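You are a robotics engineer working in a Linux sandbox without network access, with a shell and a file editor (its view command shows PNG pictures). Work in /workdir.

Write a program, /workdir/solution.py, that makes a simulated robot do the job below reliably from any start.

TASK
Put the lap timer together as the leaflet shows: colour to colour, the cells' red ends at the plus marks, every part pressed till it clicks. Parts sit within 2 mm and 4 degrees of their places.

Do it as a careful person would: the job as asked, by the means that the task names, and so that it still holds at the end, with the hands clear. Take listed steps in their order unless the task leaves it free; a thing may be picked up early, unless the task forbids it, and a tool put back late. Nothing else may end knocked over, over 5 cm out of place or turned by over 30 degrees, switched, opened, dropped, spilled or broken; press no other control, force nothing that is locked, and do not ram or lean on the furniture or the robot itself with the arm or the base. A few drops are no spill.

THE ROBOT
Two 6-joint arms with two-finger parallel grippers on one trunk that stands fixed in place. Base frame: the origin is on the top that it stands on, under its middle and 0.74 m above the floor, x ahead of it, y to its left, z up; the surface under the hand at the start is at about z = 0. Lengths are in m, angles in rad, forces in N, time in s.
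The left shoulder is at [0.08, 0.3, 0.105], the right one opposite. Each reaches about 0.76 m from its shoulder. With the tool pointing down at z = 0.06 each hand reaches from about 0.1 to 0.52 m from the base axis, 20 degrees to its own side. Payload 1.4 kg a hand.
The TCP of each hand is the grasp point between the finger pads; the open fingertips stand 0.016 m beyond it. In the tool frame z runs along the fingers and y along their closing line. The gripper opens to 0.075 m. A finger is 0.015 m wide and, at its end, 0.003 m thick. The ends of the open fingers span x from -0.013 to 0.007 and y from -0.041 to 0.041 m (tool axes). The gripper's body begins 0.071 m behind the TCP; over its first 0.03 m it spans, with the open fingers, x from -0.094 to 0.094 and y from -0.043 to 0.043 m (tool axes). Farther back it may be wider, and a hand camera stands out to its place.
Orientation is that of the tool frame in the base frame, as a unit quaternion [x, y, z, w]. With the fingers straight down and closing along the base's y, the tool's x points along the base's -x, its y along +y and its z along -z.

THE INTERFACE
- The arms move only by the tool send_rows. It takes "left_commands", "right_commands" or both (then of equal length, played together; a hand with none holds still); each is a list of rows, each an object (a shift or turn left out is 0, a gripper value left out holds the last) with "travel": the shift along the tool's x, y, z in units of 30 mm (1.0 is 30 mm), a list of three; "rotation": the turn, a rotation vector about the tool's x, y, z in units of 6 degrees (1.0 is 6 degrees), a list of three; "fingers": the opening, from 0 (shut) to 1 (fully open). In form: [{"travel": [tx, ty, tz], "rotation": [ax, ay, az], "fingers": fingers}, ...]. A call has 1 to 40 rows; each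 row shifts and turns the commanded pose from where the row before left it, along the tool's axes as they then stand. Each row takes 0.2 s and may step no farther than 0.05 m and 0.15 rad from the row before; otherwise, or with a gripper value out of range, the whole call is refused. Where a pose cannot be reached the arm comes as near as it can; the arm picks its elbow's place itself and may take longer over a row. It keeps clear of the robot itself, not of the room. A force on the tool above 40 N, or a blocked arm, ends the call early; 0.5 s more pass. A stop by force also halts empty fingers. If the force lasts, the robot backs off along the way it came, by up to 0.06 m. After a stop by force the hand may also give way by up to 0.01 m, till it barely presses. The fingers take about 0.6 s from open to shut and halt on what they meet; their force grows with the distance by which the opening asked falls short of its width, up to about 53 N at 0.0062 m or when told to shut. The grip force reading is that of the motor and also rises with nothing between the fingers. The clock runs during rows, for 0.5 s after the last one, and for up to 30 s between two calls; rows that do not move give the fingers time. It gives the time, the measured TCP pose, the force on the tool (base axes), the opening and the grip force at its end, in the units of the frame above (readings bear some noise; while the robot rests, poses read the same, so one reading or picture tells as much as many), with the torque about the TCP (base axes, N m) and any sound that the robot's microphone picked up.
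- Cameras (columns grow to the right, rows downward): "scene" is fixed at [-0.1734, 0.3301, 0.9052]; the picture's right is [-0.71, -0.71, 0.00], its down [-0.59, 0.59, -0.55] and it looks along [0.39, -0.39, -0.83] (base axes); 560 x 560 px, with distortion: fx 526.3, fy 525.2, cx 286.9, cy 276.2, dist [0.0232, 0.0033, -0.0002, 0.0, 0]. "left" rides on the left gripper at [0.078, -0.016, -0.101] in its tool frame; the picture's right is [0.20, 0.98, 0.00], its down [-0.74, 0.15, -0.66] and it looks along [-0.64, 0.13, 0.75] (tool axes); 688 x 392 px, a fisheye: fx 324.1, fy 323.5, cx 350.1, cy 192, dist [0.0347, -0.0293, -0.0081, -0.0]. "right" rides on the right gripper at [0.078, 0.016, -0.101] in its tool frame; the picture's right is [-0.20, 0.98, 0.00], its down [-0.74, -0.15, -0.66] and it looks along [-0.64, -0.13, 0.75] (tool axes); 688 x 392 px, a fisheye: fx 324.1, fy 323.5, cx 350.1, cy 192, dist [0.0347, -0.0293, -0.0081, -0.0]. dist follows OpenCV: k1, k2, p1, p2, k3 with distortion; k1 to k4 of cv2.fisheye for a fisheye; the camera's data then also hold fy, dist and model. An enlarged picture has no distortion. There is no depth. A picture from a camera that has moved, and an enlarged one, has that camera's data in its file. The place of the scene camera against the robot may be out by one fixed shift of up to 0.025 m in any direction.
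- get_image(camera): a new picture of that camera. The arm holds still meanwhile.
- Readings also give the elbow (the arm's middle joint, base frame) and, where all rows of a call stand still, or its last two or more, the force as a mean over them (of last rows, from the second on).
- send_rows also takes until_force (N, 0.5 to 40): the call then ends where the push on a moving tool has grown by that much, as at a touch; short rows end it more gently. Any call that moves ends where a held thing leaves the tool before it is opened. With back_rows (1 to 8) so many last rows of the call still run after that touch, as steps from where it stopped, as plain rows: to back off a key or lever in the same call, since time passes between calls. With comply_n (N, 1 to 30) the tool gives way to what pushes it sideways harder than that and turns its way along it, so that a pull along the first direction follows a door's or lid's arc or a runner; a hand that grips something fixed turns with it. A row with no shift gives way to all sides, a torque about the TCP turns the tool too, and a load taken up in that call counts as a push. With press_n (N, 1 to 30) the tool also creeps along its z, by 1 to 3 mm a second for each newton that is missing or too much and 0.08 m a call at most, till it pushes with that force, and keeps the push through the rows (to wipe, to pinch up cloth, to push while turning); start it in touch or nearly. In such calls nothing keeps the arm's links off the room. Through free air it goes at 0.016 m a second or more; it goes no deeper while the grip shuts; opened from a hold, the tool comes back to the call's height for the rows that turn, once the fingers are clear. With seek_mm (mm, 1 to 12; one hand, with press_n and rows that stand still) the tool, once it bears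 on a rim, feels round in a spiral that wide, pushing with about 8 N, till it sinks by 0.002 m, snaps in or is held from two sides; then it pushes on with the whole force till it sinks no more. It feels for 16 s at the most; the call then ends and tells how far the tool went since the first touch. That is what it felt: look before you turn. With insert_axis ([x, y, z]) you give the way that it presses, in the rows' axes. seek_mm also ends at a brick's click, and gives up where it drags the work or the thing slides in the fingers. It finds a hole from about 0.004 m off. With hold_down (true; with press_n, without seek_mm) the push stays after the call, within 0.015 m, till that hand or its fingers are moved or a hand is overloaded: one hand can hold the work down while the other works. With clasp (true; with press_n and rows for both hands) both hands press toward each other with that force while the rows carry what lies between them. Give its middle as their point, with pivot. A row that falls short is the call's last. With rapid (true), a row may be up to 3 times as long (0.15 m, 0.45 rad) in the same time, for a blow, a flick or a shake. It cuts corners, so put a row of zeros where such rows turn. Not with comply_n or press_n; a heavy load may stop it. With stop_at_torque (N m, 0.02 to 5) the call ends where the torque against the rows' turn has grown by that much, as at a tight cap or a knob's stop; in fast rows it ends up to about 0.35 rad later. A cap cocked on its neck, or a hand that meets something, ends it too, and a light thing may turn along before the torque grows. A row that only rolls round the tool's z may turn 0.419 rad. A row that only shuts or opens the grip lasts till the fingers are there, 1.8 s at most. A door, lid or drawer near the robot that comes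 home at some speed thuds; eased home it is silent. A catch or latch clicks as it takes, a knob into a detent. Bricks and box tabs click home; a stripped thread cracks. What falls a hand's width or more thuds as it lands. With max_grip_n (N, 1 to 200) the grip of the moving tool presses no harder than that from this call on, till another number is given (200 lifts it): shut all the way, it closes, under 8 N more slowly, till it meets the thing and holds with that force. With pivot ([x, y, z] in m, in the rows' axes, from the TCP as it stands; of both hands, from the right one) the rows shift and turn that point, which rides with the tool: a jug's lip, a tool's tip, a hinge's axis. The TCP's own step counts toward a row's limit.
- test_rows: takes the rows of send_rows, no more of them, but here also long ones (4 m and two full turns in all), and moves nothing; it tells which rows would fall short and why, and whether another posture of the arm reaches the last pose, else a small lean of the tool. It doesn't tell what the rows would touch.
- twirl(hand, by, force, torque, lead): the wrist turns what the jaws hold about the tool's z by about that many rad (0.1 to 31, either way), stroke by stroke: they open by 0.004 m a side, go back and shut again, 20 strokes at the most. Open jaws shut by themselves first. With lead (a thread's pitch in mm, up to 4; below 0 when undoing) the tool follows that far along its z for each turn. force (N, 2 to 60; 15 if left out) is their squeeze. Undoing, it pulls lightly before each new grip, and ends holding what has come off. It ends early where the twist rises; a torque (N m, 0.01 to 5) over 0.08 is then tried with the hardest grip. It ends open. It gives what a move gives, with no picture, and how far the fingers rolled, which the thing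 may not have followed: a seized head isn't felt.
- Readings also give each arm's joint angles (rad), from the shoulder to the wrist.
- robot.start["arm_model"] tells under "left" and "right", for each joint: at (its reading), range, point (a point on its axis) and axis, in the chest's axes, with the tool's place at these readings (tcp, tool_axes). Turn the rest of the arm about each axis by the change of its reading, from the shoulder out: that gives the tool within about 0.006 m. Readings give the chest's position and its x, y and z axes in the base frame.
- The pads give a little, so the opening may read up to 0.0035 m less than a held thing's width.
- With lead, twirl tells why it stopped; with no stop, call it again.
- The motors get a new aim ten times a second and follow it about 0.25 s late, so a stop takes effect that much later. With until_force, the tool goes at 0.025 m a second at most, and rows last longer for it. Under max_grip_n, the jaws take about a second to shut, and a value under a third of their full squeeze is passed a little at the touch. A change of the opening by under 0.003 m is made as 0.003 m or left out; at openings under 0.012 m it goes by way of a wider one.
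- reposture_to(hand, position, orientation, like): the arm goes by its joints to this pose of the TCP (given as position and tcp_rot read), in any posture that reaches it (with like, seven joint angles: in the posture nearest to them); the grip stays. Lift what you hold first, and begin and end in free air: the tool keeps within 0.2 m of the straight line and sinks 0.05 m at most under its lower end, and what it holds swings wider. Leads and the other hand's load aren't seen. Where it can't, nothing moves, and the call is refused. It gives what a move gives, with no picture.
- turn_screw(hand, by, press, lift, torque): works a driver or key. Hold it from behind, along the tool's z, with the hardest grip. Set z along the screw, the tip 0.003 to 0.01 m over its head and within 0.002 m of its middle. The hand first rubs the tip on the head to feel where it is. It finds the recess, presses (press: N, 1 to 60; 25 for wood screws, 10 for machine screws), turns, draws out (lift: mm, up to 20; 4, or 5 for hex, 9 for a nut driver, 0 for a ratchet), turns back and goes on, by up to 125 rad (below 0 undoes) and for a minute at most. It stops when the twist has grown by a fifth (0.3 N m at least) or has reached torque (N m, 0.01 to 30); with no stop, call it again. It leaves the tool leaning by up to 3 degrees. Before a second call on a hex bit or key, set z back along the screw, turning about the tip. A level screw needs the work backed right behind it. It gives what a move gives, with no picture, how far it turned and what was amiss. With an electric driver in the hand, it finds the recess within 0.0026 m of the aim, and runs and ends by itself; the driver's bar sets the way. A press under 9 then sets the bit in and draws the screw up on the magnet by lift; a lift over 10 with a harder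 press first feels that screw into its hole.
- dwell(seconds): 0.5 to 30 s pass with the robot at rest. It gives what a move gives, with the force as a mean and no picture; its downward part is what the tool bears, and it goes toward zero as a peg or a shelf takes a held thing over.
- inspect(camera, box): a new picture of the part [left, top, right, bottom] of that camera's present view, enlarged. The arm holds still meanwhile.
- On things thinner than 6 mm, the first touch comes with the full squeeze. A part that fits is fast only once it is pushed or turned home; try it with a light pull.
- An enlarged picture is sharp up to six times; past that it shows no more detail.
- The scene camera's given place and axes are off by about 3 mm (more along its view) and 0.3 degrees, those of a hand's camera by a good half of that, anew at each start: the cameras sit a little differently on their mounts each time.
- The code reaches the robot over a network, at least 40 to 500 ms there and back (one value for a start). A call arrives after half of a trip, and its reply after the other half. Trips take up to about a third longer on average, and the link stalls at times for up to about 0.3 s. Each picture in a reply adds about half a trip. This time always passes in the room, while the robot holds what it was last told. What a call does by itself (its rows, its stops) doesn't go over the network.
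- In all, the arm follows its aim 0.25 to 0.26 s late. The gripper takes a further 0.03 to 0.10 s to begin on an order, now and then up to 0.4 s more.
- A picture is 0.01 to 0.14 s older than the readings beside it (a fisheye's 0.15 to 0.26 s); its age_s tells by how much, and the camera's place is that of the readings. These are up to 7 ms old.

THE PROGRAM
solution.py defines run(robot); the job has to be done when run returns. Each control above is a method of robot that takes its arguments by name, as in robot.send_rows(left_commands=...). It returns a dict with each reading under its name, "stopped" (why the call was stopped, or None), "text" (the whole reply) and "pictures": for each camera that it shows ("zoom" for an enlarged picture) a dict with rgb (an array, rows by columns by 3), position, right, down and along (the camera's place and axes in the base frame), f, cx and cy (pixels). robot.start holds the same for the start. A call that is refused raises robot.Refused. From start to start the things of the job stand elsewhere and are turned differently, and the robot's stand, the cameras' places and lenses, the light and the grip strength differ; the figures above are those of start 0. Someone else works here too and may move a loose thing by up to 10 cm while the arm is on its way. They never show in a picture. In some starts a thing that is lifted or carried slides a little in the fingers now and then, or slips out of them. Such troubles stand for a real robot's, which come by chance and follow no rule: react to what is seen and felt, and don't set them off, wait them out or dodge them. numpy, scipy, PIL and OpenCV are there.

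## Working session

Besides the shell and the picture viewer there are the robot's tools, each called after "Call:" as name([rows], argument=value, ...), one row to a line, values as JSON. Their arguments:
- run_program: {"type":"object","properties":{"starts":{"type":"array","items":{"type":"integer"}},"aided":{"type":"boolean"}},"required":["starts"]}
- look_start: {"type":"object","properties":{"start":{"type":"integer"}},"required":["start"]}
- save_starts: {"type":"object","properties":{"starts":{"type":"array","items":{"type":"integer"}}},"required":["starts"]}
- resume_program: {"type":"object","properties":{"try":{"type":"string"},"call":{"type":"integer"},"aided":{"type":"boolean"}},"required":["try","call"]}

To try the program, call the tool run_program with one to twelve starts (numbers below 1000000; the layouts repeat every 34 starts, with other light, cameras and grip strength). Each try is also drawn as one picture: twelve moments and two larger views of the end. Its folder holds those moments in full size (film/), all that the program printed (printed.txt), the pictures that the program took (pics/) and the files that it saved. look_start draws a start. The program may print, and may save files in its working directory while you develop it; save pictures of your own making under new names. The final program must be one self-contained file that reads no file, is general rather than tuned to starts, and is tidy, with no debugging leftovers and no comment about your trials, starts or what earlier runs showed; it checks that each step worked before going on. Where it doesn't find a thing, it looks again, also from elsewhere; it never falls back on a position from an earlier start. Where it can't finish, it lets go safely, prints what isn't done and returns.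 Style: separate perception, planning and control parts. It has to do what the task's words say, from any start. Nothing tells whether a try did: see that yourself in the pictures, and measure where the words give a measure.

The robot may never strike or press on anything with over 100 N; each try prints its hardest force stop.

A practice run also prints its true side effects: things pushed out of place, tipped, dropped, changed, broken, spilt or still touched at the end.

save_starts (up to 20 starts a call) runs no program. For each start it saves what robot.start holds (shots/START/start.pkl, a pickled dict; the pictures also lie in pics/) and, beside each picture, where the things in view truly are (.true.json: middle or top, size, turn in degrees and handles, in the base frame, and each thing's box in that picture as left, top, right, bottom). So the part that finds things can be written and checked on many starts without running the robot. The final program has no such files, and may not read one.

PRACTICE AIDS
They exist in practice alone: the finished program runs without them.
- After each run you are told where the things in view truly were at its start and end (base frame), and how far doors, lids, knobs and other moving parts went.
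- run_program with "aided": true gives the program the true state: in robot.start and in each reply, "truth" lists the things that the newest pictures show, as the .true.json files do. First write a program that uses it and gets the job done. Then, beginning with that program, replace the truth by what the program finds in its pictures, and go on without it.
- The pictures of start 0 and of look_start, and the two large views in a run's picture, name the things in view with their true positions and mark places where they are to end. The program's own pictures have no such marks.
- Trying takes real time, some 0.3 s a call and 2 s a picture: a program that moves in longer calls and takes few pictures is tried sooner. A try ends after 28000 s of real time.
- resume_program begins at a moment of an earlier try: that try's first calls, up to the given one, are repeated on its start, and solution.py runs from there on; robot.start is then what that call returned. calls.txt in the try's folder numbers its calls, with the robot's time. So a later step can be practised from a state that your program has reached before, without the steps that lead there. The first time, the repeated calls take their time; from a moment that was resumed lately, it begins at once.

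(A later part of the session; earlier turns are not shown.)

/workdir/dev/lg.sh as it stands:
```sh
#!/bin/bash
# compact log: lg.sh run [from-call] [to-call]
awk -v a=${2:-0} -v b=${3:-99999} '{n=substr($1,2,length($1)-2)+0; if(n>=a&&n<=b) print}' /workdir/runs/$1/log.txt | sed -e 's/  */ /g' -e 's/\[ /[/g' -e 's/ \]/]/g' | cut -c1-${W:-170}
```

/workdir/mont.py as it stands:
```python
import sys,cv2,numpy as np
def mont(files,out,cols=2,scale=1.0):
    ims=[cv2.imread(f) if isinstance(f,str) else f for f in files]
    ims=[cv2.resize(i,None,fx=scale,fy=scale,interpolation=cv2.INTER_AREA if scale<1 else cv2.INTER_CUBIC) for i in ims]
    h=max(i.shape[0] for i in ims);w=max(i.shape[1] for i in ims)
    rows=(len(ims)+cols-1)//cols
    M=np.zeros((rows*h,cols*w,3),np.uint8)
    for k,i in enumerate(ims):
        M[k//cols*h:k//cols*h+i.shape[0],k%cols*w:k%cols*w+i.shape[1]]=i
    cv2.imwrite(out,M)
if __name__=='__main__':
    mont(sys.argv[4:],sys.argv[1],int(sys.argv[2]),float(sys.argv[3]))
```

```bash
cd /workdir && grep -v '^\[.*\] *send_rows\|test_rows' runs/019_start7/printed.txt | cut -c1-200 | head -220; ls runs/019_start7; head -30 runs/019_start7/log.txt
```

```text
RESULT ['lid', 'red aerial', 'yellow aerial', 'green aerial', 'blue aerial', 'knob'] troubles 9 cpu 528
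calls.txt
ck
film
film.png
log.txt
pics
printed.txt
solution.py
start.pkl
views.pkl
[331] == cell loose t 719 cpu 2
[336]    examine cell [1232, 1232, 1232, 118, -139, 450] q0.97 f0.96 [ 1.3 -0.9  4.3  1.5  1.2  0.8]
[336]    take cell left cost 0.3 tool [ 0.299 -0.087  0.02 ] [-0.15   0.    -0.989] w 0.018 0.032
[342]    sank False [ 0.5 -0.1  0.8  0.1  0.1  0.4] width 0.0168
[344]    in hand 884 q0.83 f0.94 [ 1.1 -0.4 -2.4 -0.1  0.  -0.7]
[344] == cell held t 742 cpu 4
[346]    seat cell left cost 0.2 tool [0.267 0.203 0.035] [-0.171 -0.    -0.985] w 0.018 0.032
[347]    in hand 806 q0.86 f0.83 [ 1.5  0.2 -0.6  0.   0.2  0.1]
[348]    timer 0.69 633 [-0.   1.9 -0.9  0.1  0.   0.1] [0.06 0.14 0.29 0.26 0.18 0.07]
[348]    off by [-2.3 -3.1  1.9 -0.3 -0.  -0.3]
[350]    timer 0.69 651 [ 0.2  1.6 -0.4  0.1 -0.3  0.2] [0.07 0.14 0.29 0.23 0.19 0.08]
[350]    off by [-0.6  0.6  1.3 -0.1 -0.   0.1]
[358]    above [-0.2 -0.4  6.8 -0.6  0.3 -0. ]
[359]    touch [ 0.1 -0.9  4.9 -0.8  0.2  0. ] False
[361]    press 10 [ 0.3 -0.6  4.9 -0.9  0.2  0.1] False
[362]    press 16 [ 0.  -1.1  4.7 -1.1  0.1  0.2] False
[363]    press 24 [-0.1 -1.5  4.2 -1.1 -0.1  0.3] False
[365] == cell placed t 771 cpu 6
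[368]    examine cell [1281, 1280, 546, 1287, 1275, 22, 543, -93, -230] q0.93 f0.99 [  -0.7    0.9    3.5    0.4 -175.4    2.3]
[371]    timer 0.67 665 [-0.8 -0.1 -0.5 -0.1 -0.1 -0.1] [0.08 0.14 0.37 0.27 0.21 0.07]
[375]    send_rows: heard: snap | stopped in row 7 (left hand): FORCE
[375]    press 10 [-0.8  0.4 -0.9 -0.1 -0.2 -0. ] True
[376] == cell loose t 786 cpu 10
[379]    examine cell [1270, 1283, 1256, 536, 1299, 531, 519, 99, -343] q0.94 f0.99 [ 1.4  1.1  3.5 -3.8 -3.1 -0.1]
[382]    examine cell [1092, 1108, 95, 1108, 427, 1104, 427, 413, -28] q0.90 f0.92 [-0.3 -1.3 -0.3  4.4  2.7  0.3]
[382]    take cell left cost 0.1 tool [ 0.146 -0.022  0.023] [ 0.008  0.    -1.   ] w 0.018 0.032
[388]    sank False [ 1.  -0.8  1.1  0.  -0.2 -0.1] width 0.0168
[390]    in hand 772 q0.87 f0.86 [ 0.9  0.6 -1.1 -0.   0.  -0.4]
[390] == cell held t 810 cpu 15
[392]    seat cell left cost 0.0 tool [0.266 0.065 0.035] [ 0.002  0.    -1.   ] w 0.018 0.032
```

```bash
cd /workdir && W=190 dev/lg.sh 019_start7 392 640
```

```text
[392] seat cell left cost 0.0 tool [0.266 0.065 0.035] [0.002 0. -1.] w 0.018 0.032
[393] in hand 796 q0.79 f0.92 [-0.1 -0.5 -0.3 0. 0.5 0.1]
[394] timer 0.67 568 [0.8 -1.4 0.1 -0.2 -0.3 0.] [0.07 0.11 0.26 0.24 0.27 0.08]
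[394] off by [-2.2 1.8 3.4 1. -0. 0.1]
[402] above [0.2 -0.3 6.3 0.2 -0.5 0.1]
[403] touch [0.4 -0.1 4.7 0.1 -0.3 0.1] False
[405] send_rows: heard: snap | stopped in row 4 (left hand): FORCE
[405] press 10 [0.1 -0.2 0.9 -0.2 -0.4 0.1] True
[407] == processor loose t 830 cpu 16
[412] examine processor [721, 379, 355, 360, 323, 323] q0.92 f0.95 [-1.9 -0.7 0.7 0.1 1.4 0.8]
[412] take processor right cost 4.3 tool [0.197 -0.178 0.023] [-0.642 0.01 -0.767] w 0.036 0.05
[418] sank False [-0.3 -0.1 0.8 -0.1 -0.2 0.2] width 0.0352
[420] in hand 242 q0.64 f0.92 [1.3 -0.4 -1.4 0.2 0.2 -0.2]
[420] == processor held t 857 cpu 25
[422] set down right cost 3.5 tool [0.196 -0.157 0.022] [0.5 0. -0.866] up [0. 0. 1.]
[425] == processor loose t 872 cpu 28
[428] examine processor [754, 754, 90, 74, 49, 580] q0.73 f0.97 [0.8 -0.5 0.6 0. -0.3 -1.8]
[428] take processor right cost 0.1 tool [0.191 -0.16 0.027] [-0.179 -0.002 -0.984] w 0.036 0.05
[434] sank False [1.1 -0.8 0.2 0.1 0.4 -0.3] width 0.0348
[436] in hand 456 q0.57 f0.93 [1.3 -0.2 -0.6 0.2 1.5 -0.2]
[436] == processor held t 888 cpu 31
[438] seat processor right cost 0.0 tool [0.267 0.132 0.042] [-0.195 0.008 -0.981] w 0.036 0.05
[439] in hand 339 q0.47 f0.85 [-5.7 -0.2 5.4 -0.1 -13. 0.5]
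[440] timer 0.61 500 [0.1 0.7 0.7 -0. -0.3 -0.] [0.08 0.16 0.19 0.13 0.25 0.08]
[440] off by [-0.5 4.5 -2.7 12.7 0.5 -0.5]
[440] Trouble: a pose is out of reach
[442] == processor held t 902 cpu 36
[444] set down right cost 2.5 tool [0.192 -0.16 0.031] [0. 0. -1.] up [0. 0. 1.]
[447] == processor loose t 916 cpu 39
[452] examine processor [848, 848, 773, 851, 849, 778] q0.80 f0.97 [-1.3 -0.8 2.7 0. -0.9 0.9]
[452] take processor left cost 0.3 tool [0.184 -0.161 0.026] [0.189 0. -0.982] w 0.036 0.05
[454] send_rows: left hand out of reach, approached as far as the arm can: row 1 (row 1: the arm would meet the other arm; short by 0.003 m and 0.0 rad)
[458] sank False [-2.2 -0.7 3.4 -0.1 -0. 0.] width 0.0348
[460] in hand 643 q0.66 f0.96 [0. 1.2 -4.4 -0.3 -0.8 -0.3]
[460] == processor held t 938 cpu 42
[462] seat processor left cost 0.0 tool [0.266 0.125 0.041] [0.187 -0.003 -0.982] w 0.036 0.05
[463] in hand 555 q0.56 f0.96 [-1.8 -0.3 0.4 -0.1 -2. 0.1]
[464] timer 0.66 501 [0.3 0.7 -0.1 0.2 0.2 0.1] [0.09 0.09 0.21 0.19 0.28 0.07]
[464] off by [-1.5 -2.1 1.1 -2.3 -0.2 -0.3]
[468] above [0. 0.5 8.8 -0.1 -0.2 -0.]
[469] touch [0.7 -0.4 3.3 -0.1 -0.2 -0.] False
[471] send_rows: the left tool went since the first touch: [-0.0002, 0.0001, 0.0002]
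[471] seek [0.5 0.3 1.2 -0.5 -0.6 0.5] False
[472] send_rows: heard: snap | stopped in row 3 (left hand): FORCE
[472] press 10 [0.2 -0.4 0.5 -0.6 -0.7 0.1] True
[474] == lid loose t 973 cpu 43
[479] examine lid [19121] q0.96 f0.98 [0.4 0.7 0.6 -0.4 0. 0.2]
[479] take lid right cost 3.3 tool [0.445 -0.242 0.05] [-0. -0.001 -1.] w 0.013 0.027
[485] sank False [-0.3 -0.3 0.6 -0.3 -0.2 0.1] width 0.0134
[487] in hand 16728 q0.95 f0.98 [-0.6 -0.5 0.8 -0. 0.1 0.]
[487] == lid held t 993 cpu 46
[489] set down right cost 3.3 tool [0.282 -0.15 0.052] [0. 0. -1.] up [0. 0. 1.]
[492] == lid loose t 1004 cpu 47
[497] examine lid [16435] q0.96 f0.99 [0.7 -1. 2.5 -0.4 -0.1 -0.5]
[497] take lid left cost 0.3 tool [0.275 -0.151 0.049] [0.343 0.007 -0.939] w 0.013 0.027
[503] sank False [0.1 -0.8 2.1 -0.2 -0. -0.4] width 0.0136
[505] in hand 14569 q0.96 f0.99 [0.7 0.8 -1.7 0. -0.1 0.2]
[505] == lid held t 1026 cpu 49
[509] timer 0.6 457 [-0.4 -0.5 -0.2 0.1 0.1 0.2] [0.33 0.17 0.53 0.36 0.69 0.18]
[511] seat lid left cost 0.1 tool [0.302 0.136 0.062] [0.347 0.002 -0.938] w 0.013 0.027
[512] in hand 13934 q0.86 f0.98 [0.4 -0.9 0. -0.1 0. 0.1]
[512] off by [-1.5 0.7 28.8 0.3 0.6 -0.1]
[513] off by [0.6 -0.7 1. -0.2 -0.2 -0.1]
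[517] above [0.2 -1. 21.9 -0.1 0.1 -0.1]
[518] touch [-0.5 -2.3 15.8 -0.8 0.1 -0.1] False
[520] send_rows: the left tool went since the first touch: [-0.0014, 0.0042, -0.0004]
[520] seek [-1.4 4. 13.7 -4.6 -0.1 -1.5] False
[521] press 10 [-1.5 1.9 14.9 -6.3 -0.3 -1.4] False
[522] press 16 [-1.3 1.8 15. -6.7 -0.2 -1.1] False
[523] press 24 [-1.4 1.5 14.6 -7.3 -0.2 -0.7] False
[525] == lid placed t 1076 cpu 52
[528] examine lid [14310] q0.64 f0.98 [-1.8 -2.7 5.9 -2.1 6.6 -2.]
[531] timer 0.45 613 [-0.3 -0.4 4.1 0.6 0.8 -0.9] [0.4 0.25 0.84 0.34 0.56 0.13]
[535] press 10 [-0.1 -0.5 7.4 -0.1 -0. -0.1] False
[536] press 16 [-0.6 -0.4 7.2 -0.6 -0. 0.2] False
[537] press 24 [-1.1 -0.6 7.2 -0.6 -0.5 -0.1] False
[538] Trouble: the lid does not click
[538] == lid placed t 1094 cpu 55
[541] examine lid [17300] q0.96 f0.98 [-4.2 -0.9 11.8 -0.1 8.2 -0.6]
[541] Trouble: the lid sits askew
[541] == lid loose t 1097 cpu 57
[544] examine lid [15458] q0.89 f0.97 [-0.5 -0.7 0.6 -0. 0.2 -0.2]
[544] take lid left cost 0.4 tool [0.303 0.134 0.074] [0.341 0.147 -0.928] w 0.013 0.027
[550] sank False [-0.2 0.3 -0.2 0.2 -0.3 -0.] width 0.0136
[551] send_rows: stopped in row 5 (left hand): the held thing left the tool; the commanded pose is now the measured one
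[551] Trouble: the left arm was stopped: stopped in row 5 (left hand): the held thing left the tool; the commanded pose is now the measured one
[552] == lid loose t 1113 cpu 59
[573] found [] lost ['blue aerial']
[578] found [('blue aerial', [316.0, 280.0, 8.0])] lost []
```

View /workdir/runs/019_start7/film.png

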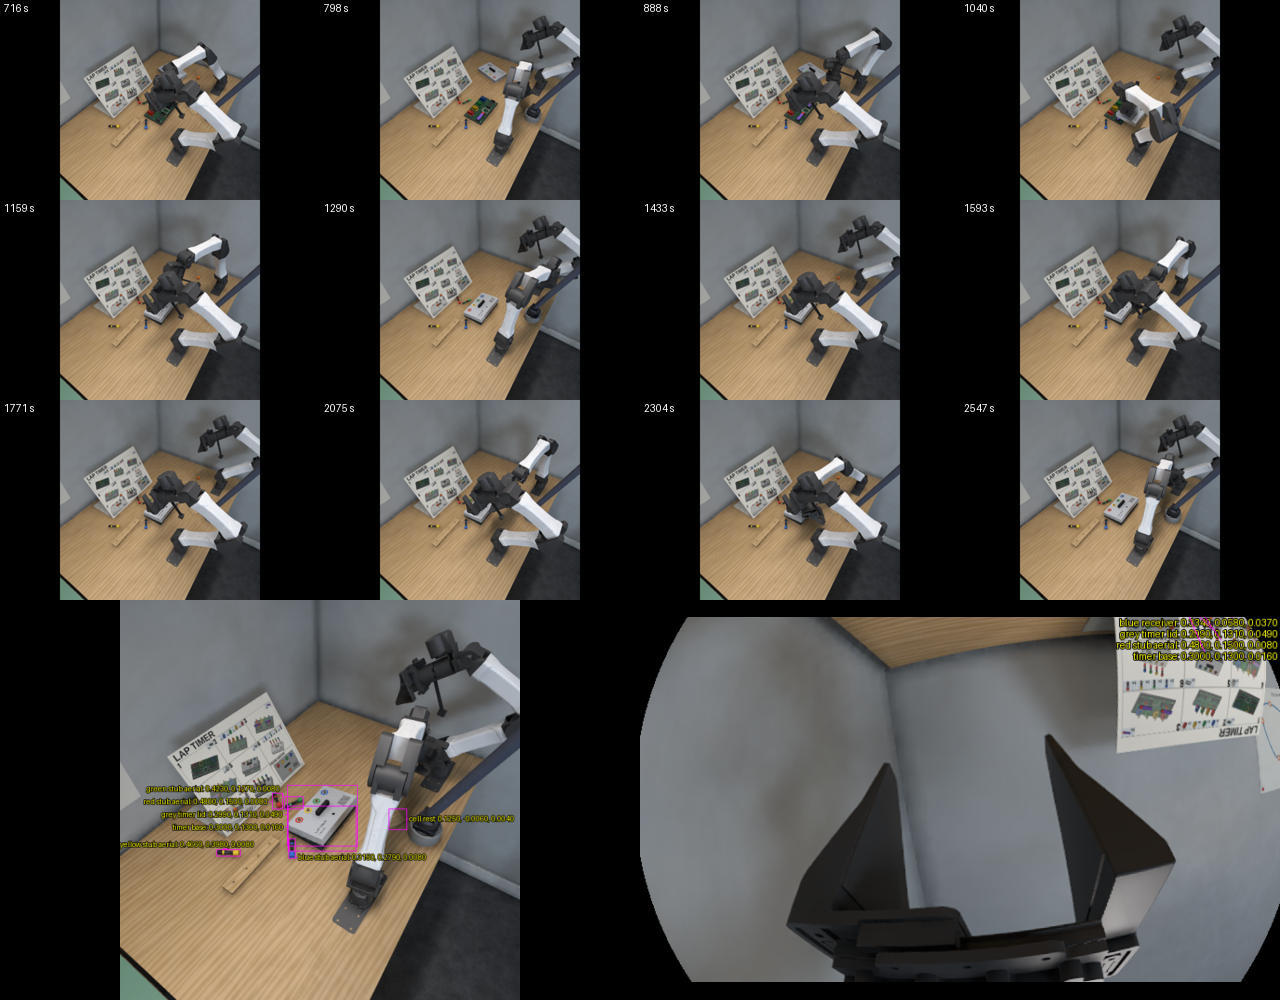

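```bash
cd /workdir && cat dev/sh.py; python dev/sh.py 019_start7 509 512 519 528 531 541 s600; W=190 dev/lg.sh 019_start7 578 1300 | head -40; sed -n 175,200p runs/019_start7/calls.txt | cut -c1-200
```

```text
# show recorded views with the recorded state drawn: sh.py run n1 n2 ... [size]
exec(open('/workdir/dev/eng.py').read())
args=sys.argv[1:];size=600;plain='plain' in args;args=[a for a in args if a!='plain']
if args[-1].startswith('s'): size=int(args.pop()[1:])
ims=[];R=None
for a in args:
    if 'start' in a: R=Replay(a);continue
    i=R.find(int(a));[R.view(j) for j in range(max(0,i-8),i)];w=R.worker(i);v=R.view(i,w=w);s=size/v.size[0];im=canvas(v,s)
    if not plain:
        for sh,p in w.bench.things(): draw(im,v,sh,p,s,others=[t for t in w.bench.things() if t[0] is not sh])
        for k,l in w.loads.items():
            if l: draw(im,v,l.part.kind.shape,w.arms[k].tool()@l.in_hand,s)
    ims.append(label(im,a+' '+v.name))
n=min(len(ims),max(1,1900//size));ims+=[ims[0]*0]*(-len(ims)%n)
cv2.imwrite('/workdir/v/sh.png',np.vstack([np.hstack(ims[k:k+n]) for k in range(0,len(ims),n)]))
[578] found [('blue aerial', [316.0, 280.0, 8.0])] lost []
[694] Trouble: the lid is nowhere to be seen
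[694] == lid loose t 1426 cpu 120
[769] test_rows: left hand would fall short: row 38, 39 (row 38: the arm would meet the robot's body; short by 0.004 m and 0.052 rad; no clear posture reaches the last pose from here)
[770] test_rows: left hand would fall short: row 36.. (row 36: the arm would meet the robot's body; short by 0.004 m and 0.052 rad; no clear posture reaches the last pose from here)
[771] test_rows: left hand would fall short: row 34, 35, 40 (row 34: the arm would meet the robot's body; short by 0.005 m and 0.07 rad; no clear posture reaches the last pose from here)
[772] test_rows: left hand would fall short: row 40 (row 40: the arm would meet the robot's body; short by 0.01 m and 0.052 rad; no clear posture reaches the last pose from here)
[773] test_rows: left hand would fall short: row 40 (row 40: the arm would meet the robot's body; short by 0.005 m and 0.087 rad; no clear posture reaches the last pose from here)
[774] test_rows: left hand would fall short: row 39, 40 (row 39: the arm would meet the robot's body; short by 0.01 m and 0.07 rad; no clear posture reaches the last pose from here)
[784] test_rows: left hand would fall short: row 17.. (row 17: the arm would meet the robot's body; short by 0.008 m and 0.052 rad; another posture of the arm reaches the last pose)
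[785] test_rows: left hand would fall short: row 26.. (row 26: the arm would meet the robot's body; short by 0.017 m and 0.052 rad; another posture of the arm reaches the last pose)
[785] Trouble: the lid is nowhere to be seen
[785] == lid loose t 1627 cpu 273
[810] test_rows: right hand would fall short: row 25.. (row 25: the arm would meet the robot's body; short by 0.007 m and 0.087 rad; another posture of the arm reaches the last pose)
[827] test_rows: left hand would fall short: row 39, 40 (row 39: the arm would meet the robot's body; short by 0.005 m and 0.0 rad; no clear posture reaches the last pose from here)
[828] test_rows: left hand would fall short: row 39, 40 (row 39: the arm would meet the robot's body; short by 0.005 m and 0.0 rad; no clear posture reaches the last pose from here; it does 
[829] test_rows: left hand would fall short: row 39, 40 (row 39: the arm would meet the robot's body; short by 0.004 m and 0.0 rad; no clear posture reaches the last pose from here; it does 
[830] test_rows: left hand would fall short: row 40 (row 40: the arm would meet the robot's body; short by 0.009 m and 0.052 rad; no clear posture reaches the last pose from here; it does wi
[831] test_rows: left hand would fall short: row 40 (row 40: the arm would meet the robot's body; short by 0.008 m and 0.052 rad; no clear posture reaches the last pose from here; it does wi
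[832] test_rows: left hand would fall short: row 40 (row 40: the arm would meet the robot's body; short by 0.008 m and 0.035 rad; no clear posture reaches the last pose from here; it does wi
[833] test_rows: left hand would fall short: row 39, 40 (row 39: the arm would meet the robot's body; short by 0.013 m and 0.052 rad; no clear posture reaches the last pose from here)
[834] test_rows: left hand would fall short: row 39, 40 (row 39: the arm would meet the robot's body; short by 0.013 m and 0.052 rad; no clear posture reaches the last pose from here)
[835] test_rows: left hand would fall short: row 39, 40 (row 39: the arm would meet the robot's body; short by 0.01 m and 0.035 rad; no clear posture reaches the last pose from here)
[836] test_rows: left hand would fall short: row 40 (row 40: the arm would meet the robot's body; short by 0.013 m and 0.087 rad; no clear posture reaches the last pose from here)
[837] test_rows: left hand would fall short: row 40 (row 40: the arm would meet the robot's body; short by 0.012 m and 0.087 rad; no clear posture reaches the last pose from here)
[838] test_rows: left hand would fall short: row 40 (row 40: the arm would meet the robot's body; short by 0.014 m and 0.052 rad; no clear posture reaches the last pose from here)
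[865] test_rows: right hand would fall short: row 12.. (row 12: the arm would meet the robot's body; short by 0.007 m and 0.052 rad; another posture of the arm reaches the last pose)
[894] Trouble: the lid is nowhere to be seen
[894] == lid loose t 1892 cpu 404
[964] test_rows: left hand would fall short: row 40 (row 40: the arm would meet the robot's body; short by 0.01 m and 0.052 rad; no clear posture reaches the last pose from here)
[965] test_rows: left hand would fall short: row 40 (row 40: the arm would meet the robot's body; short by 0.01 m and 0.052 rad; no clear posture reaches the last pose from here)
[966] test_rows: left hand would fall short: row 40 (row 40: the arm would meet the robot's body; short by 0.01 m and 0.052 rad; no clear posture reaches the last pose from here)
[967] test_rows: left hand would fall short: row 40 (row 40: the arm would meet the robot's body; short by 0.009 m and 0.035 rad; no clear posture reaches the last pose from here)
[968] test_rows: left hand would fall short: row 40 (row 40: the arm would meet the robot's body; short by 0.013 m and 0.07 rad; no clear posture reaches the last pose from here)
[969] test_rows: left hand would fall short: row 34.. (row 34: the arm would meet the robot's body; short by 0.007 m and 0.052 rad; no clear posture reaches the last pose from here; it does 
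[970] test_rows: left hand would fall short: row 34.. (row 34: the arm would meet the robot's body; short by 0.007 m and 0.052 rad; no clear posture reaches the last pose from here; it does 
[971] test_rows: left hand would fall short: row 35.. (row 35: the arm would meet the robot's body; short by 0.011 m and 0.087 rad; no clear posture reaches the last pose from here; it does 
[972] test_rows: left hand would fall short: row 40 (row 40: the arm would meet the robot's body; short by 0.011 m and 0.07 rad; no clear posture reaches the last pose from here; it does wit
[973] test_rows: left hand would fall short: row 40 (row 40: the arm would meet the robot's body; short by 0.011 m and 0.07 rad; no clear posture reaches the last pose from here; it does wit
[974] test_rows: left hand would fall short: row 40 (row 40: the arm would meet the robot's body; short by 0.009 m and 0.052 rad; no clear posture reaches the last pose from here; it does wi
175 425.2 s test_rows
176 430.6 s send_rows
177 430.7 s inspect
178 432.5 s send_rows
179 433.5 s send_rows
180 434.5 s send_rows
181 435.5 s send_rows
182 437.1 s send_rows
183 437.2 s inspect
184 438.6 s send_rows
185 439.8 s send_rows
186 441.0 s send_rows
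187 442.3 s send_rows
188 443.6 s send_rows
189 445.2 s send_rows
190 446.2 s send_rows
191 448.7 s send_rows
192 448.7 s inspect
193 449.5 s test_rows
194 455.5 s send_rows
195 455.6 s inspect
196 457.4 s send_rows
197 458.4 s send_rows
198 459.4 s send_rows
199 461.2 s send_rows
200 462.3 s send_rows
```

View /workdir/v/sh.png

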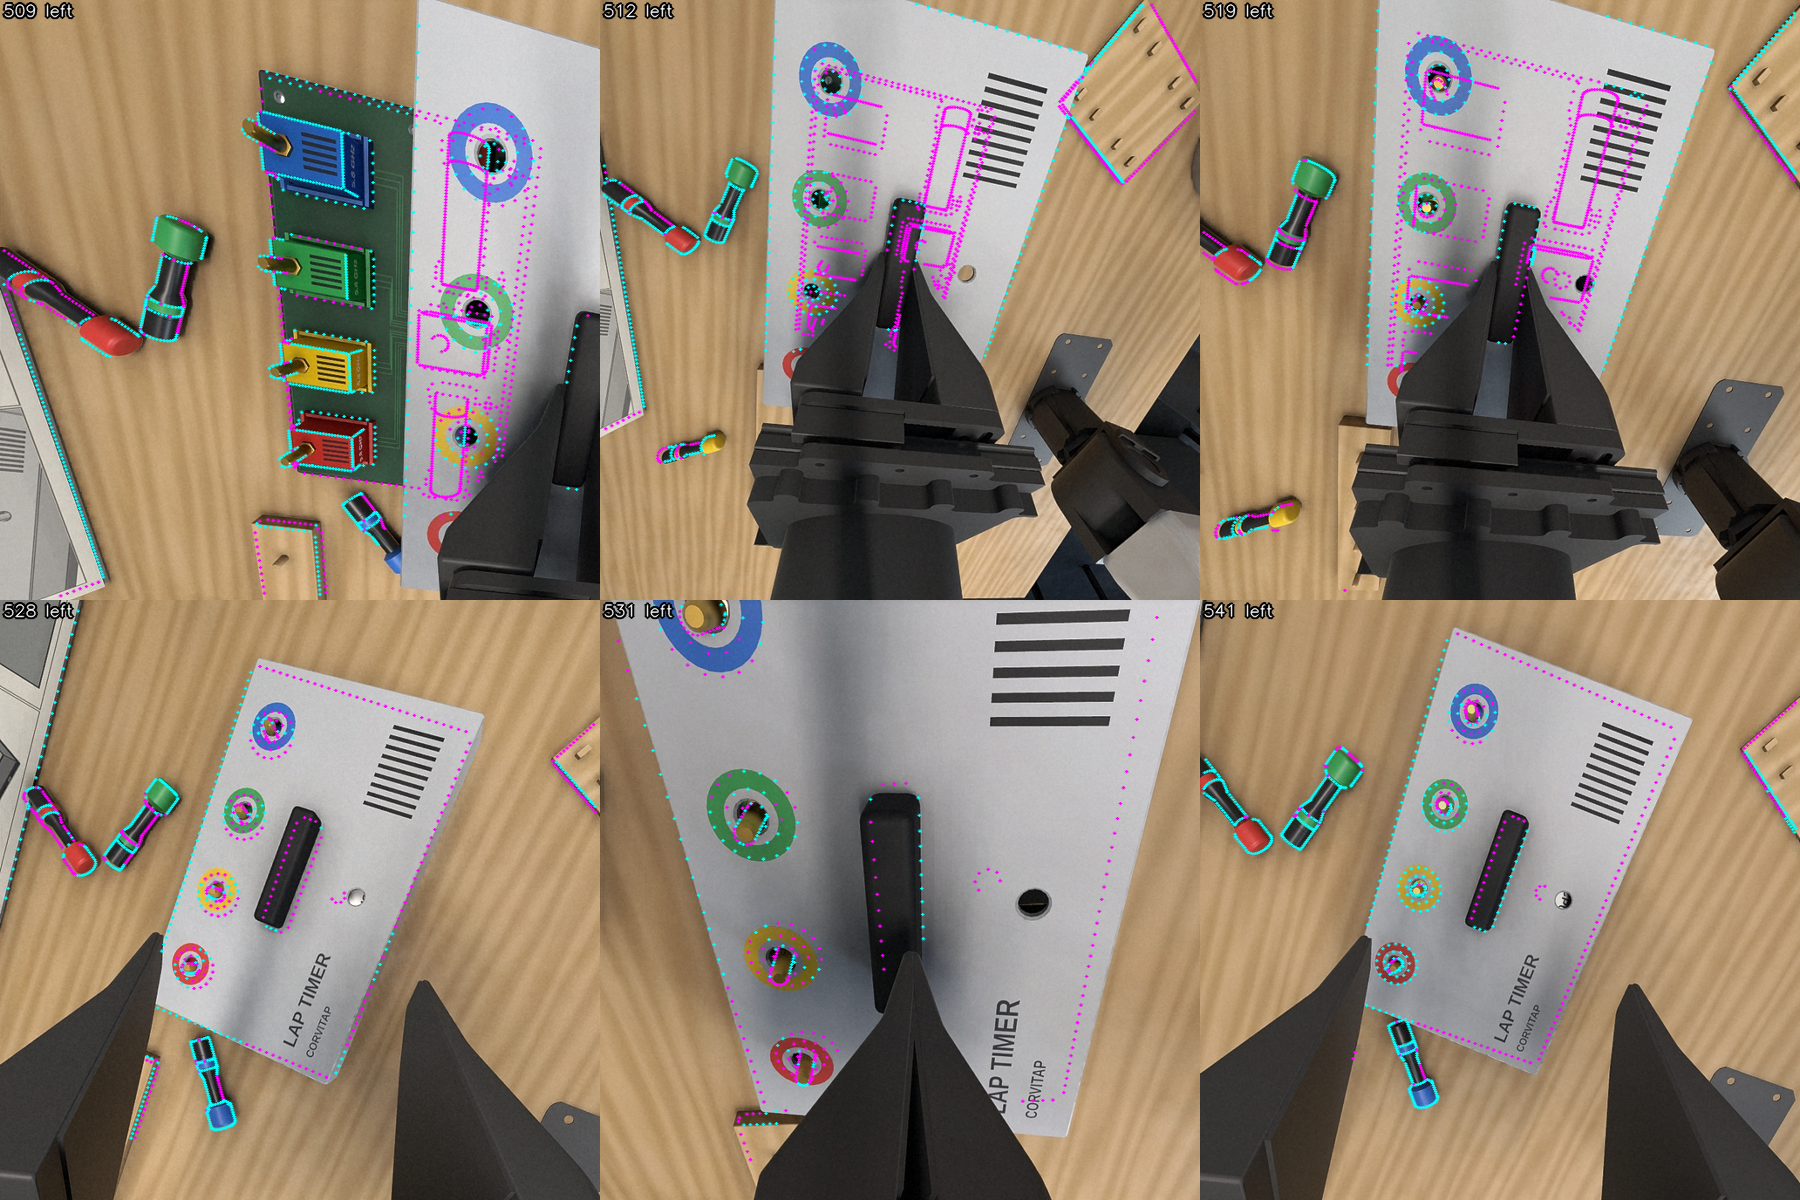

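```bash
cd /workdir && python dev/sh.py 019_start7 452 460 463 464 470 509 s600; cat runs/019_start7/printed.txt | tail -40 | cut -c1-250
```

```text
RESULT ['lid', 'red aerial', 'yellow aerial', 'green aerial', 'blue aerial', 'knob'] troubles 9 cpu 528
```

View /workdir/v/sh.png

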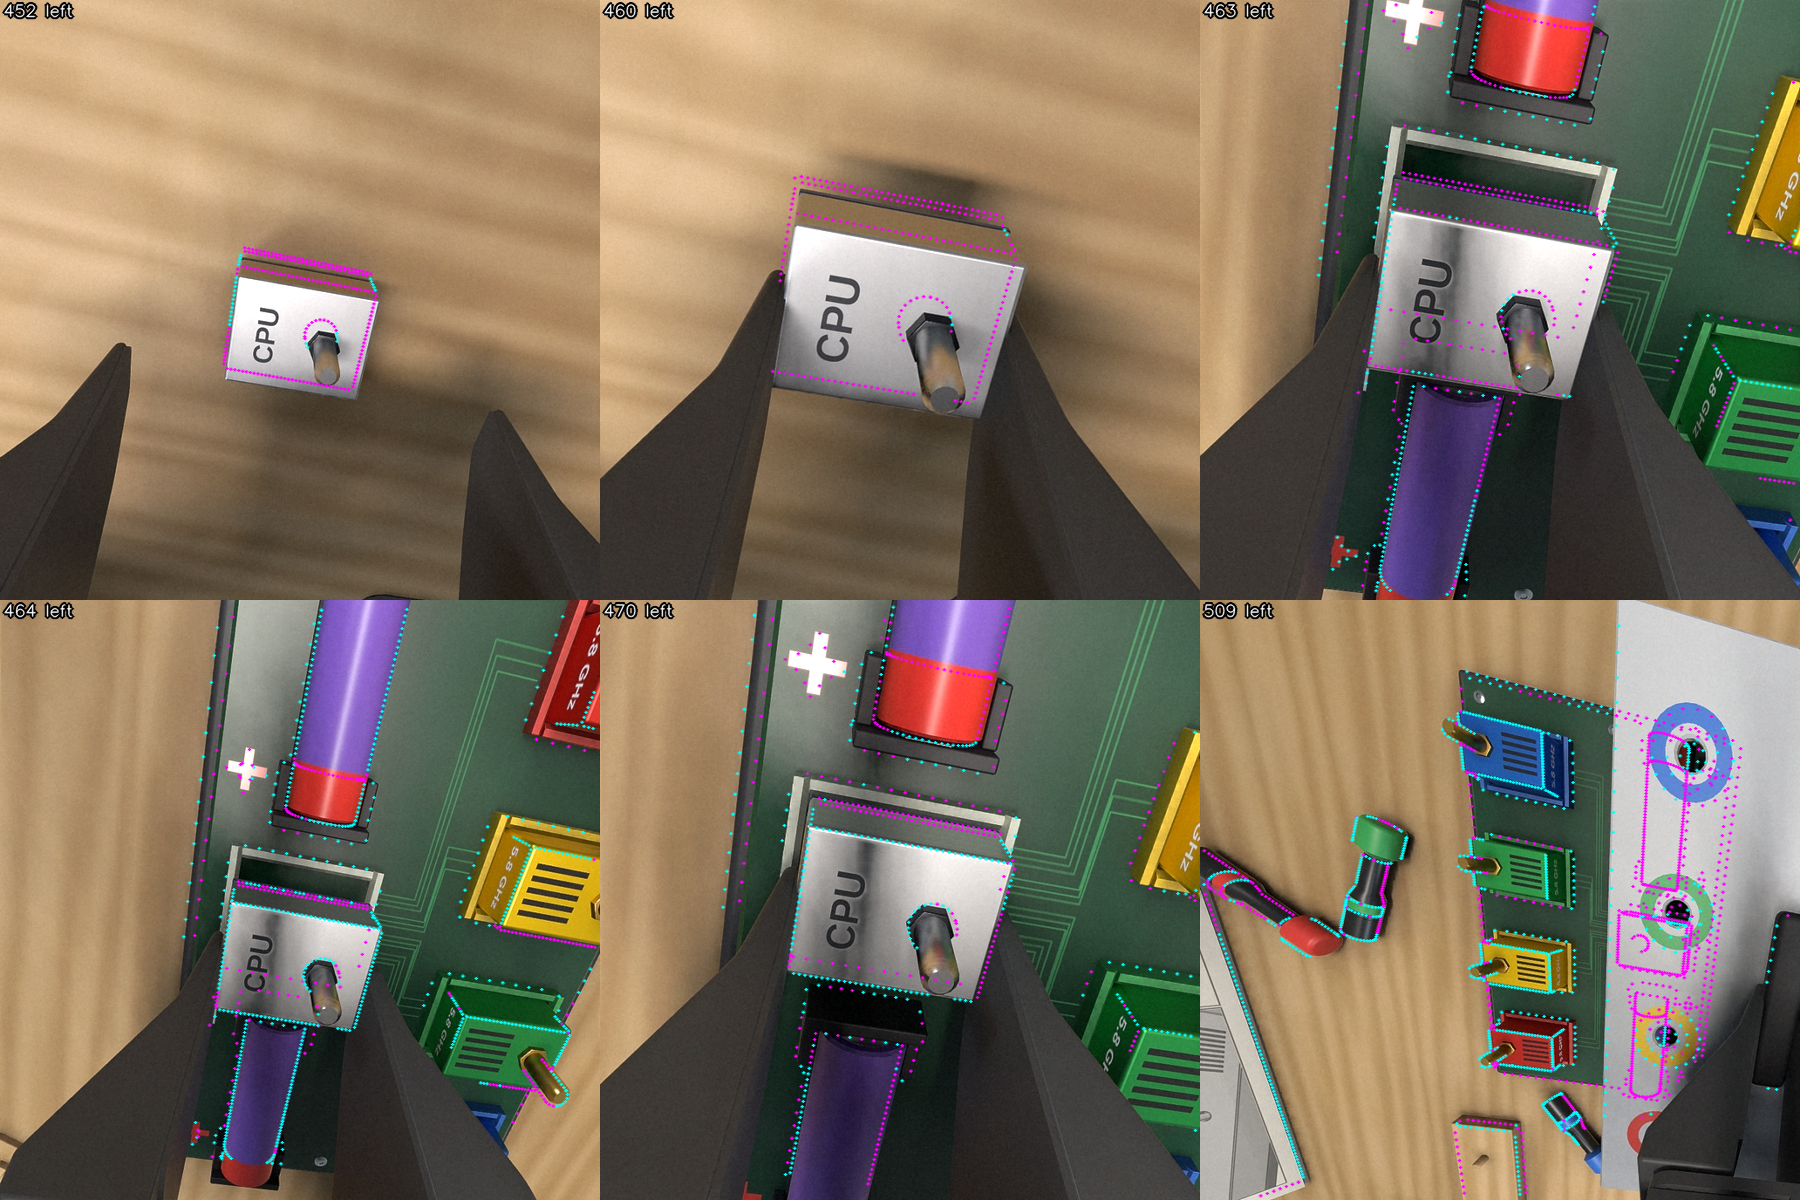

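```bash
cd /workdir && cat dev/eng.py; ls v | head -80; cat src/d_vision.py | sed -n 1,140p
```

```text
import sys,glob,os,pickle,json,time
sys.path.insert(0,'/workdir')
for _f in sorted(glob.glob('/workdir/src/[a-y]_*.py')): exec(compile(open(_f).read(),_f,'exec'))
from mont import mont
np.set_printoptions(suppress=True,linewidth=160,precision=3)
def cam_of(p):
    R=np.array([p['right'],p['down'],p['along']]).T
    u,_,v=np.linalg.svd(R);return pose_of(u@v,p['position'])
def tcp_of(last,h): return pose_of(Rotation.from_quat(last[h+'_tcp_rot']).as_matrix(),last[h+'_position'])
def loadrun(d):
    d='/workdir/runs/'+d
    L=pickle.load(open(d+'/log.pkl','rb'));F=sorted(f for f in glob.glob(d+'/pics/*.png') if not os.path.basename(f).startswith('000'))
    assert len(L)==len(F),(len(L),len(F))
    for l,f in zip(L,F): l['p']['rgb']=cv2.imread(f)[:,:,::-1].copy();l['file']=f
    return L
def gains_of(d,c): return white_balance(cv2.imread(f'/workdir/runs/{d}/pics/000_{c}.png')[:,:,::-1])
def canvas(view,s=1):
    im=np.clip(view.rgb*255,0,255).astype(np.uint8)[:,:,::-1].copy()
    return cv2.resize(im,None,fx=s,fy=s,interpolation=cv2.INTER_CUBIC) if s!=1 else im
def draw(im,view,shape,pose,s=1,col=None,others=(),count=400):
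    o=Outline(view,shape,pose,others,count)
    if len(o.points)==0: return im
    px,_=o.place(pose);f,n,w=o.match(pose,3)
    for p,ww,cr in zip(px,w,o.crease):
        cv2.circle(im,tuple((((p+.5)*s-.5)*16).astype(int).tolist()),int(16*1.0),col or ((255,255,0) if ww>.3 else (255,0,255)),-1,cv2.LINE_AA,4)
    return im
class Replay:
    """Recorded views of a run."""
    def __init__(s,d):
        s.d=d=d if d.startswith('/') else '/workdir/runs/'+d;s.start=pickle.load(open(d+'/start.pkl','rb'));s.recs=[]
        with open(d+'/views.pkl','rb') as f:
            while True:
                try: s.recs.append(pickle.load(f))
                except EOFError: break
        s.files=sorted(glob.glob(d+'/pics/*_zoom.png'),key=lambda f:int(os.path.basename(f).split('_')[0]))
        s.tints={c:[] for c in('scene','left','right')};s.layout=int(d.split('start')[-1])%34
    def worker(s,i,values=None):
        r=s.recs[i];b=Bench();w=Worker(s,b);w.link.readings=r['readings'];vv=(r['values'] if values is None else values).copy();w.rig.adopt(np.r_[vv[:34],vv[-3:]])
        b.base=r['base'];b.table=r['table'];b.fixtures={globals()[n]:p for n,p in r['fixtures'].items()}
        for q,(p,st) in zip(b.parts,r['parts']): q.pose,q.state=p,st
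        w.loads={k:l and Load(b.parts[l[0]],*l[1:]) for k,l in r['loads'].items()}
        for a in w.arms.values(): a.aim=a.reading()
        return w
    def view(s,i,final=False,w=None):
        r=s.recs[i];w=w or s.worker(i,s.recs[-1]['values'] if final else None);p=dict(r['p']);p['rgb']=cv2.imread(s.files[i])[:,:,::-1].copy()
        v=View(p,w.rig.camera(r['name'],camera_pose(p)),s.tints[r['name']],w.own_parts(r['name']));v.n=r['n'];v.name=r['name'];return v
    def find(s,n): return int(np.argmin([abs(r["n"]-n) for r in s.recs]))
def label(im,t,y=16,sc=.55):
    cv2.putText(im,t,(3,y),0,sc,(0,0,0),4,cv2.LINE_AA);cv2.putText(im,t,(3,y),0,sc,(255,255,255),1,cv2.LINE_AA);return im
def small(im,n): return cv2.resize(im,(n,n),interpolation=cv2.INTER_AREA)
a.png
b.png
f5_0.png
f5_1.png
f6.png
fit_aerial_red.png
fit_aerial_yellow.png
fit_cell_purple.png
fit_knob_orange.png
fit_lid_grey.png
fit_module_processor.png
fit_receiver_red.png
fit_receiver_yellow.png
m8_12.png
m8_23.png
m8_9.png
sc0.png
sc12.png
sc18.png
sc6.png
scatter.png
sh.png
w1.png


# ======================================================================================
# Perception: pictures, and the fitting of shapes to them
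# ======================================================================================

TABLE_TINT = np.array([1.0, 0.815, 0.59], np.float32)


def likeness(hsv, colour):
    """How well (0 to 1) HSV values agree with a colour, given as an index or an array of them."""
    h, s, v = np.moveaxis(hsv, -1, 0)
    margins = []
    for table in (COLOUR_TABLE, GLARE_TABLE):
        hue, spread, low_s, high_s, low_v, high_v = np.moveaxis(table[colour], -1, 0)
        off_hue = np.abs((h - hue + 180) % 360 - 180) * np.where(low_s > 0, 1, np.clip((s - 0.12) / 0.18, 0, 1))
        margins.append(np.minimum.reduce([(spread - off_hue) / 8, (s - low_s) / 0.14, (high_s - s) / 0.14,
                                          (v - low_v) / 0.08, (high_v - v) / 0.2]))
    return np.clip(0.5 + np.maximum(*margins), 0, 1)


def table_tone(rgb):
    """The usual colour of the table's wood in a picture, or None if little of it shows."""
    pixels = np.ascontiguousarray(rgb[::4, ::4], np.float32)
    h, s, v = np.moveaxis(cv2.cvtColor(pixels, cv2.COLOR_RGB2HSV), -1, 0)
    wood = (h > 20) & (h < 48) & (s > 0.22) & (s < 0.62) & (v > 0.15) & (v < 0.98)
    return np.median(pixels[wood], axis=0) if wood.mean() > 0.03 else None


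def camera_pose(picture):
    axes = np.array([picture["right"], picture["down"], picture["along"]], float).T
    return pose_of(Rotation.from_matrix(axes).as_matrix(), picture["position"])


class View:
    """An undistorted picture, the pose of its camera and the things known to stand in the way."""

    def __init__(self, picture, camera, tints, blockers):
        """`tints` lists how the wood looked to this camera so far; the picture's colours are set right by them."""
        rgb = picture["rgb"].astype(np.float32) / 255
        tone = table_tone(rgb)
        if tone is not None:
            tints.append(tone / tone[0])
        level = np.percentile(rgb[::4, ::4], 92) + 0.05 if tone is None else tone[0]
        self.rgb = rgb * (0.7 / level * TABLE_TINT / np.median(tints or [TABLE_TINT], axis=0)).astype(np.float32)
        self.given = camera_pose(picture)
        self.f, self.centre = picture["f"], np.array([picture["cx"], picture["cy"]])
        self.size = np.array(self.rgb.shape[1::-1])
        self.camera, self.blockers = camera, list(blockers)
        self._blurred = {}

    @property
    def eye(self):
        return self.camera[:3, 3]

    def blurred(self, sigma):
        if sigma not in self._blurred:
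            self._blurred[sigma] = cv2.GaussianBlur(self.rgb, (0, 0), sigma)
        return self._blurred[sigma]

    def hsv(self):
        if "hsv" not in self._blurred:
            self._blurred["hsv"] = cv2.cvtColor(self.blurred(1.0), cv2.COLOR_RGB2HSV)
        return self._blurred["hsv"]

    def mask(self, colour):
        return likeness(self.hsv(), COLOUR_INDEX[colour])

    def project(self, points):
        local = (np.asarray(points) - self.eye) @ self.camera[:3, :3]
        return local[..., :2] / np.maximum(local[..., 2:], 1e-3) * self.f + self.centre

    def rays(self, pixels):
        flat = (np.asarray(pixels, float) - self.centre) / self.f
        return unit(np.concatenate([flat, np.ones_like(flat[..., :1])], -1) @ self.camera[:3, :3].T)

    def on_level(self, pixels, height):
        rays = self.rays(pixels)
        return self.eye + rays * ((height - self.eye[2]) / np.minimum(rays[..., 2:], -1e-3))

    def shows(self, pixels, margin=0):
        return np.all((pixels >= margin) & (pixels <= self.size - 1 - margin), axis=-1)

    def sample(self, image, pixels):
        """An image's values at pixels; naught outside the picture."""
        columns, rows = np.moveaxis(np.clip(pixels + 0.5, 0, self.size - 1).astype(int), -1, 0)
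        return (image[rows, columns].T * self.shows(pixels).T).T

    def scale(self, points):
        """Pixels per metre at points."""
        return self.f / np.maximum((points - self.eye) @ self.camera[:3, 2], 0.02)

    def first_hit(self, things, rays):
        """Depth, thing number, solid number and colour of what each ray meets first."""
        depth = np.full(len(rays), np.inf)
        thing, solid, colour = (np.full(len(rays), value) for value in (-1, -1, ANY))
        for number, (shape, pose) in enumerate(things):
            d, s = shape.cast(carry(inverse(pose), self.eye), rays @ pose[:3, :3])
            closer = d < depth
            if closer.any():
                depth[closer], thing[closer], solid[closer] = d[closer], number, s[closer]
                colour[closer] = shape.tints(pose, self.eye, rays[closer], d[closer], s[closer])
        return depth, thing, solid, colour

    def cover(self, things, margin=0):
        """The pixels that these things take up, widened by so many pixels."""
        covered = np.zeros(self.size[::-1], np.uint8)
        for shape, pose in things:
            for solid in shape.solids:
                points = carry(pose, solid.points)
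                if ((points - self.eye) @ self.camera[:3, 2]).max() > 0.03:
                    outline = cv2.convexHull(np.clip(self.project(points), -2e4, 2e4).astype(np.int32))
                    cv2.fillConvexPoly(covered, outline, 1)
        return cv2.dilate(covered, np.ones((2 * int(margin) + 1,) * 2, np.uint8)) > 0


class Outline:
    """The edges of a shape that a view should show, with the colours expected on both sides."""

    def __init__(self, view, shape, pose, others=(), count=260):
        self.view = view
        scale = view.scale(carry(pose, shape.middle))
        spacing = max(3.0, 14 * min(shape.radius * scale, 450) / count) / scale
        points, tangents, owner, crease = shape.contour(carry(inverse(pose), view.eye), spacing)
        self.points, self.tangents, self.spacing = points, tangents, spacing
        pixels, normals = self.place(pose)
        framed = view.shows(pixels, 4)
        self.keep(framed)
        pixels, normals, owner, crease = pixels[framed], normals[framed], owner[framed], crease[framed]
        things = [(shape, pose), *others, *view.blockers]
        distance = np.linalg.norm(carry(pose, self.points) - view.eye, axis=1)
        bevel = np.array([s.bevel for s in shape.solids])[owner]
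        step = (np.maximum(1.5, (0.25 * MM + 0.45 * bevel) * view.f / distance))[:, None] * normals
        hits = view.first_hit(things, view.rays(np.vstack([pixels - step, pixels + step])))
        depth, thing, solid, colours = (column.reshape(2, -1) for column in hits)
        own = (thing == 0) & (solid == owner)
        covered = (~own & (depth < distance - 1.5 * MM - 6 * np.linalg.norm(step, axis=1) * distance / view.f)).any(0)
        contrast = (SHADED[colours[0]] != SHADED[colours[1]]) | (thing < 0).any(0)
        distinct = np.where(crease, own.all(0), own.any(0) & contrast)
        self.colours, self.crease, self.owner = colours.T, crease, owner
```

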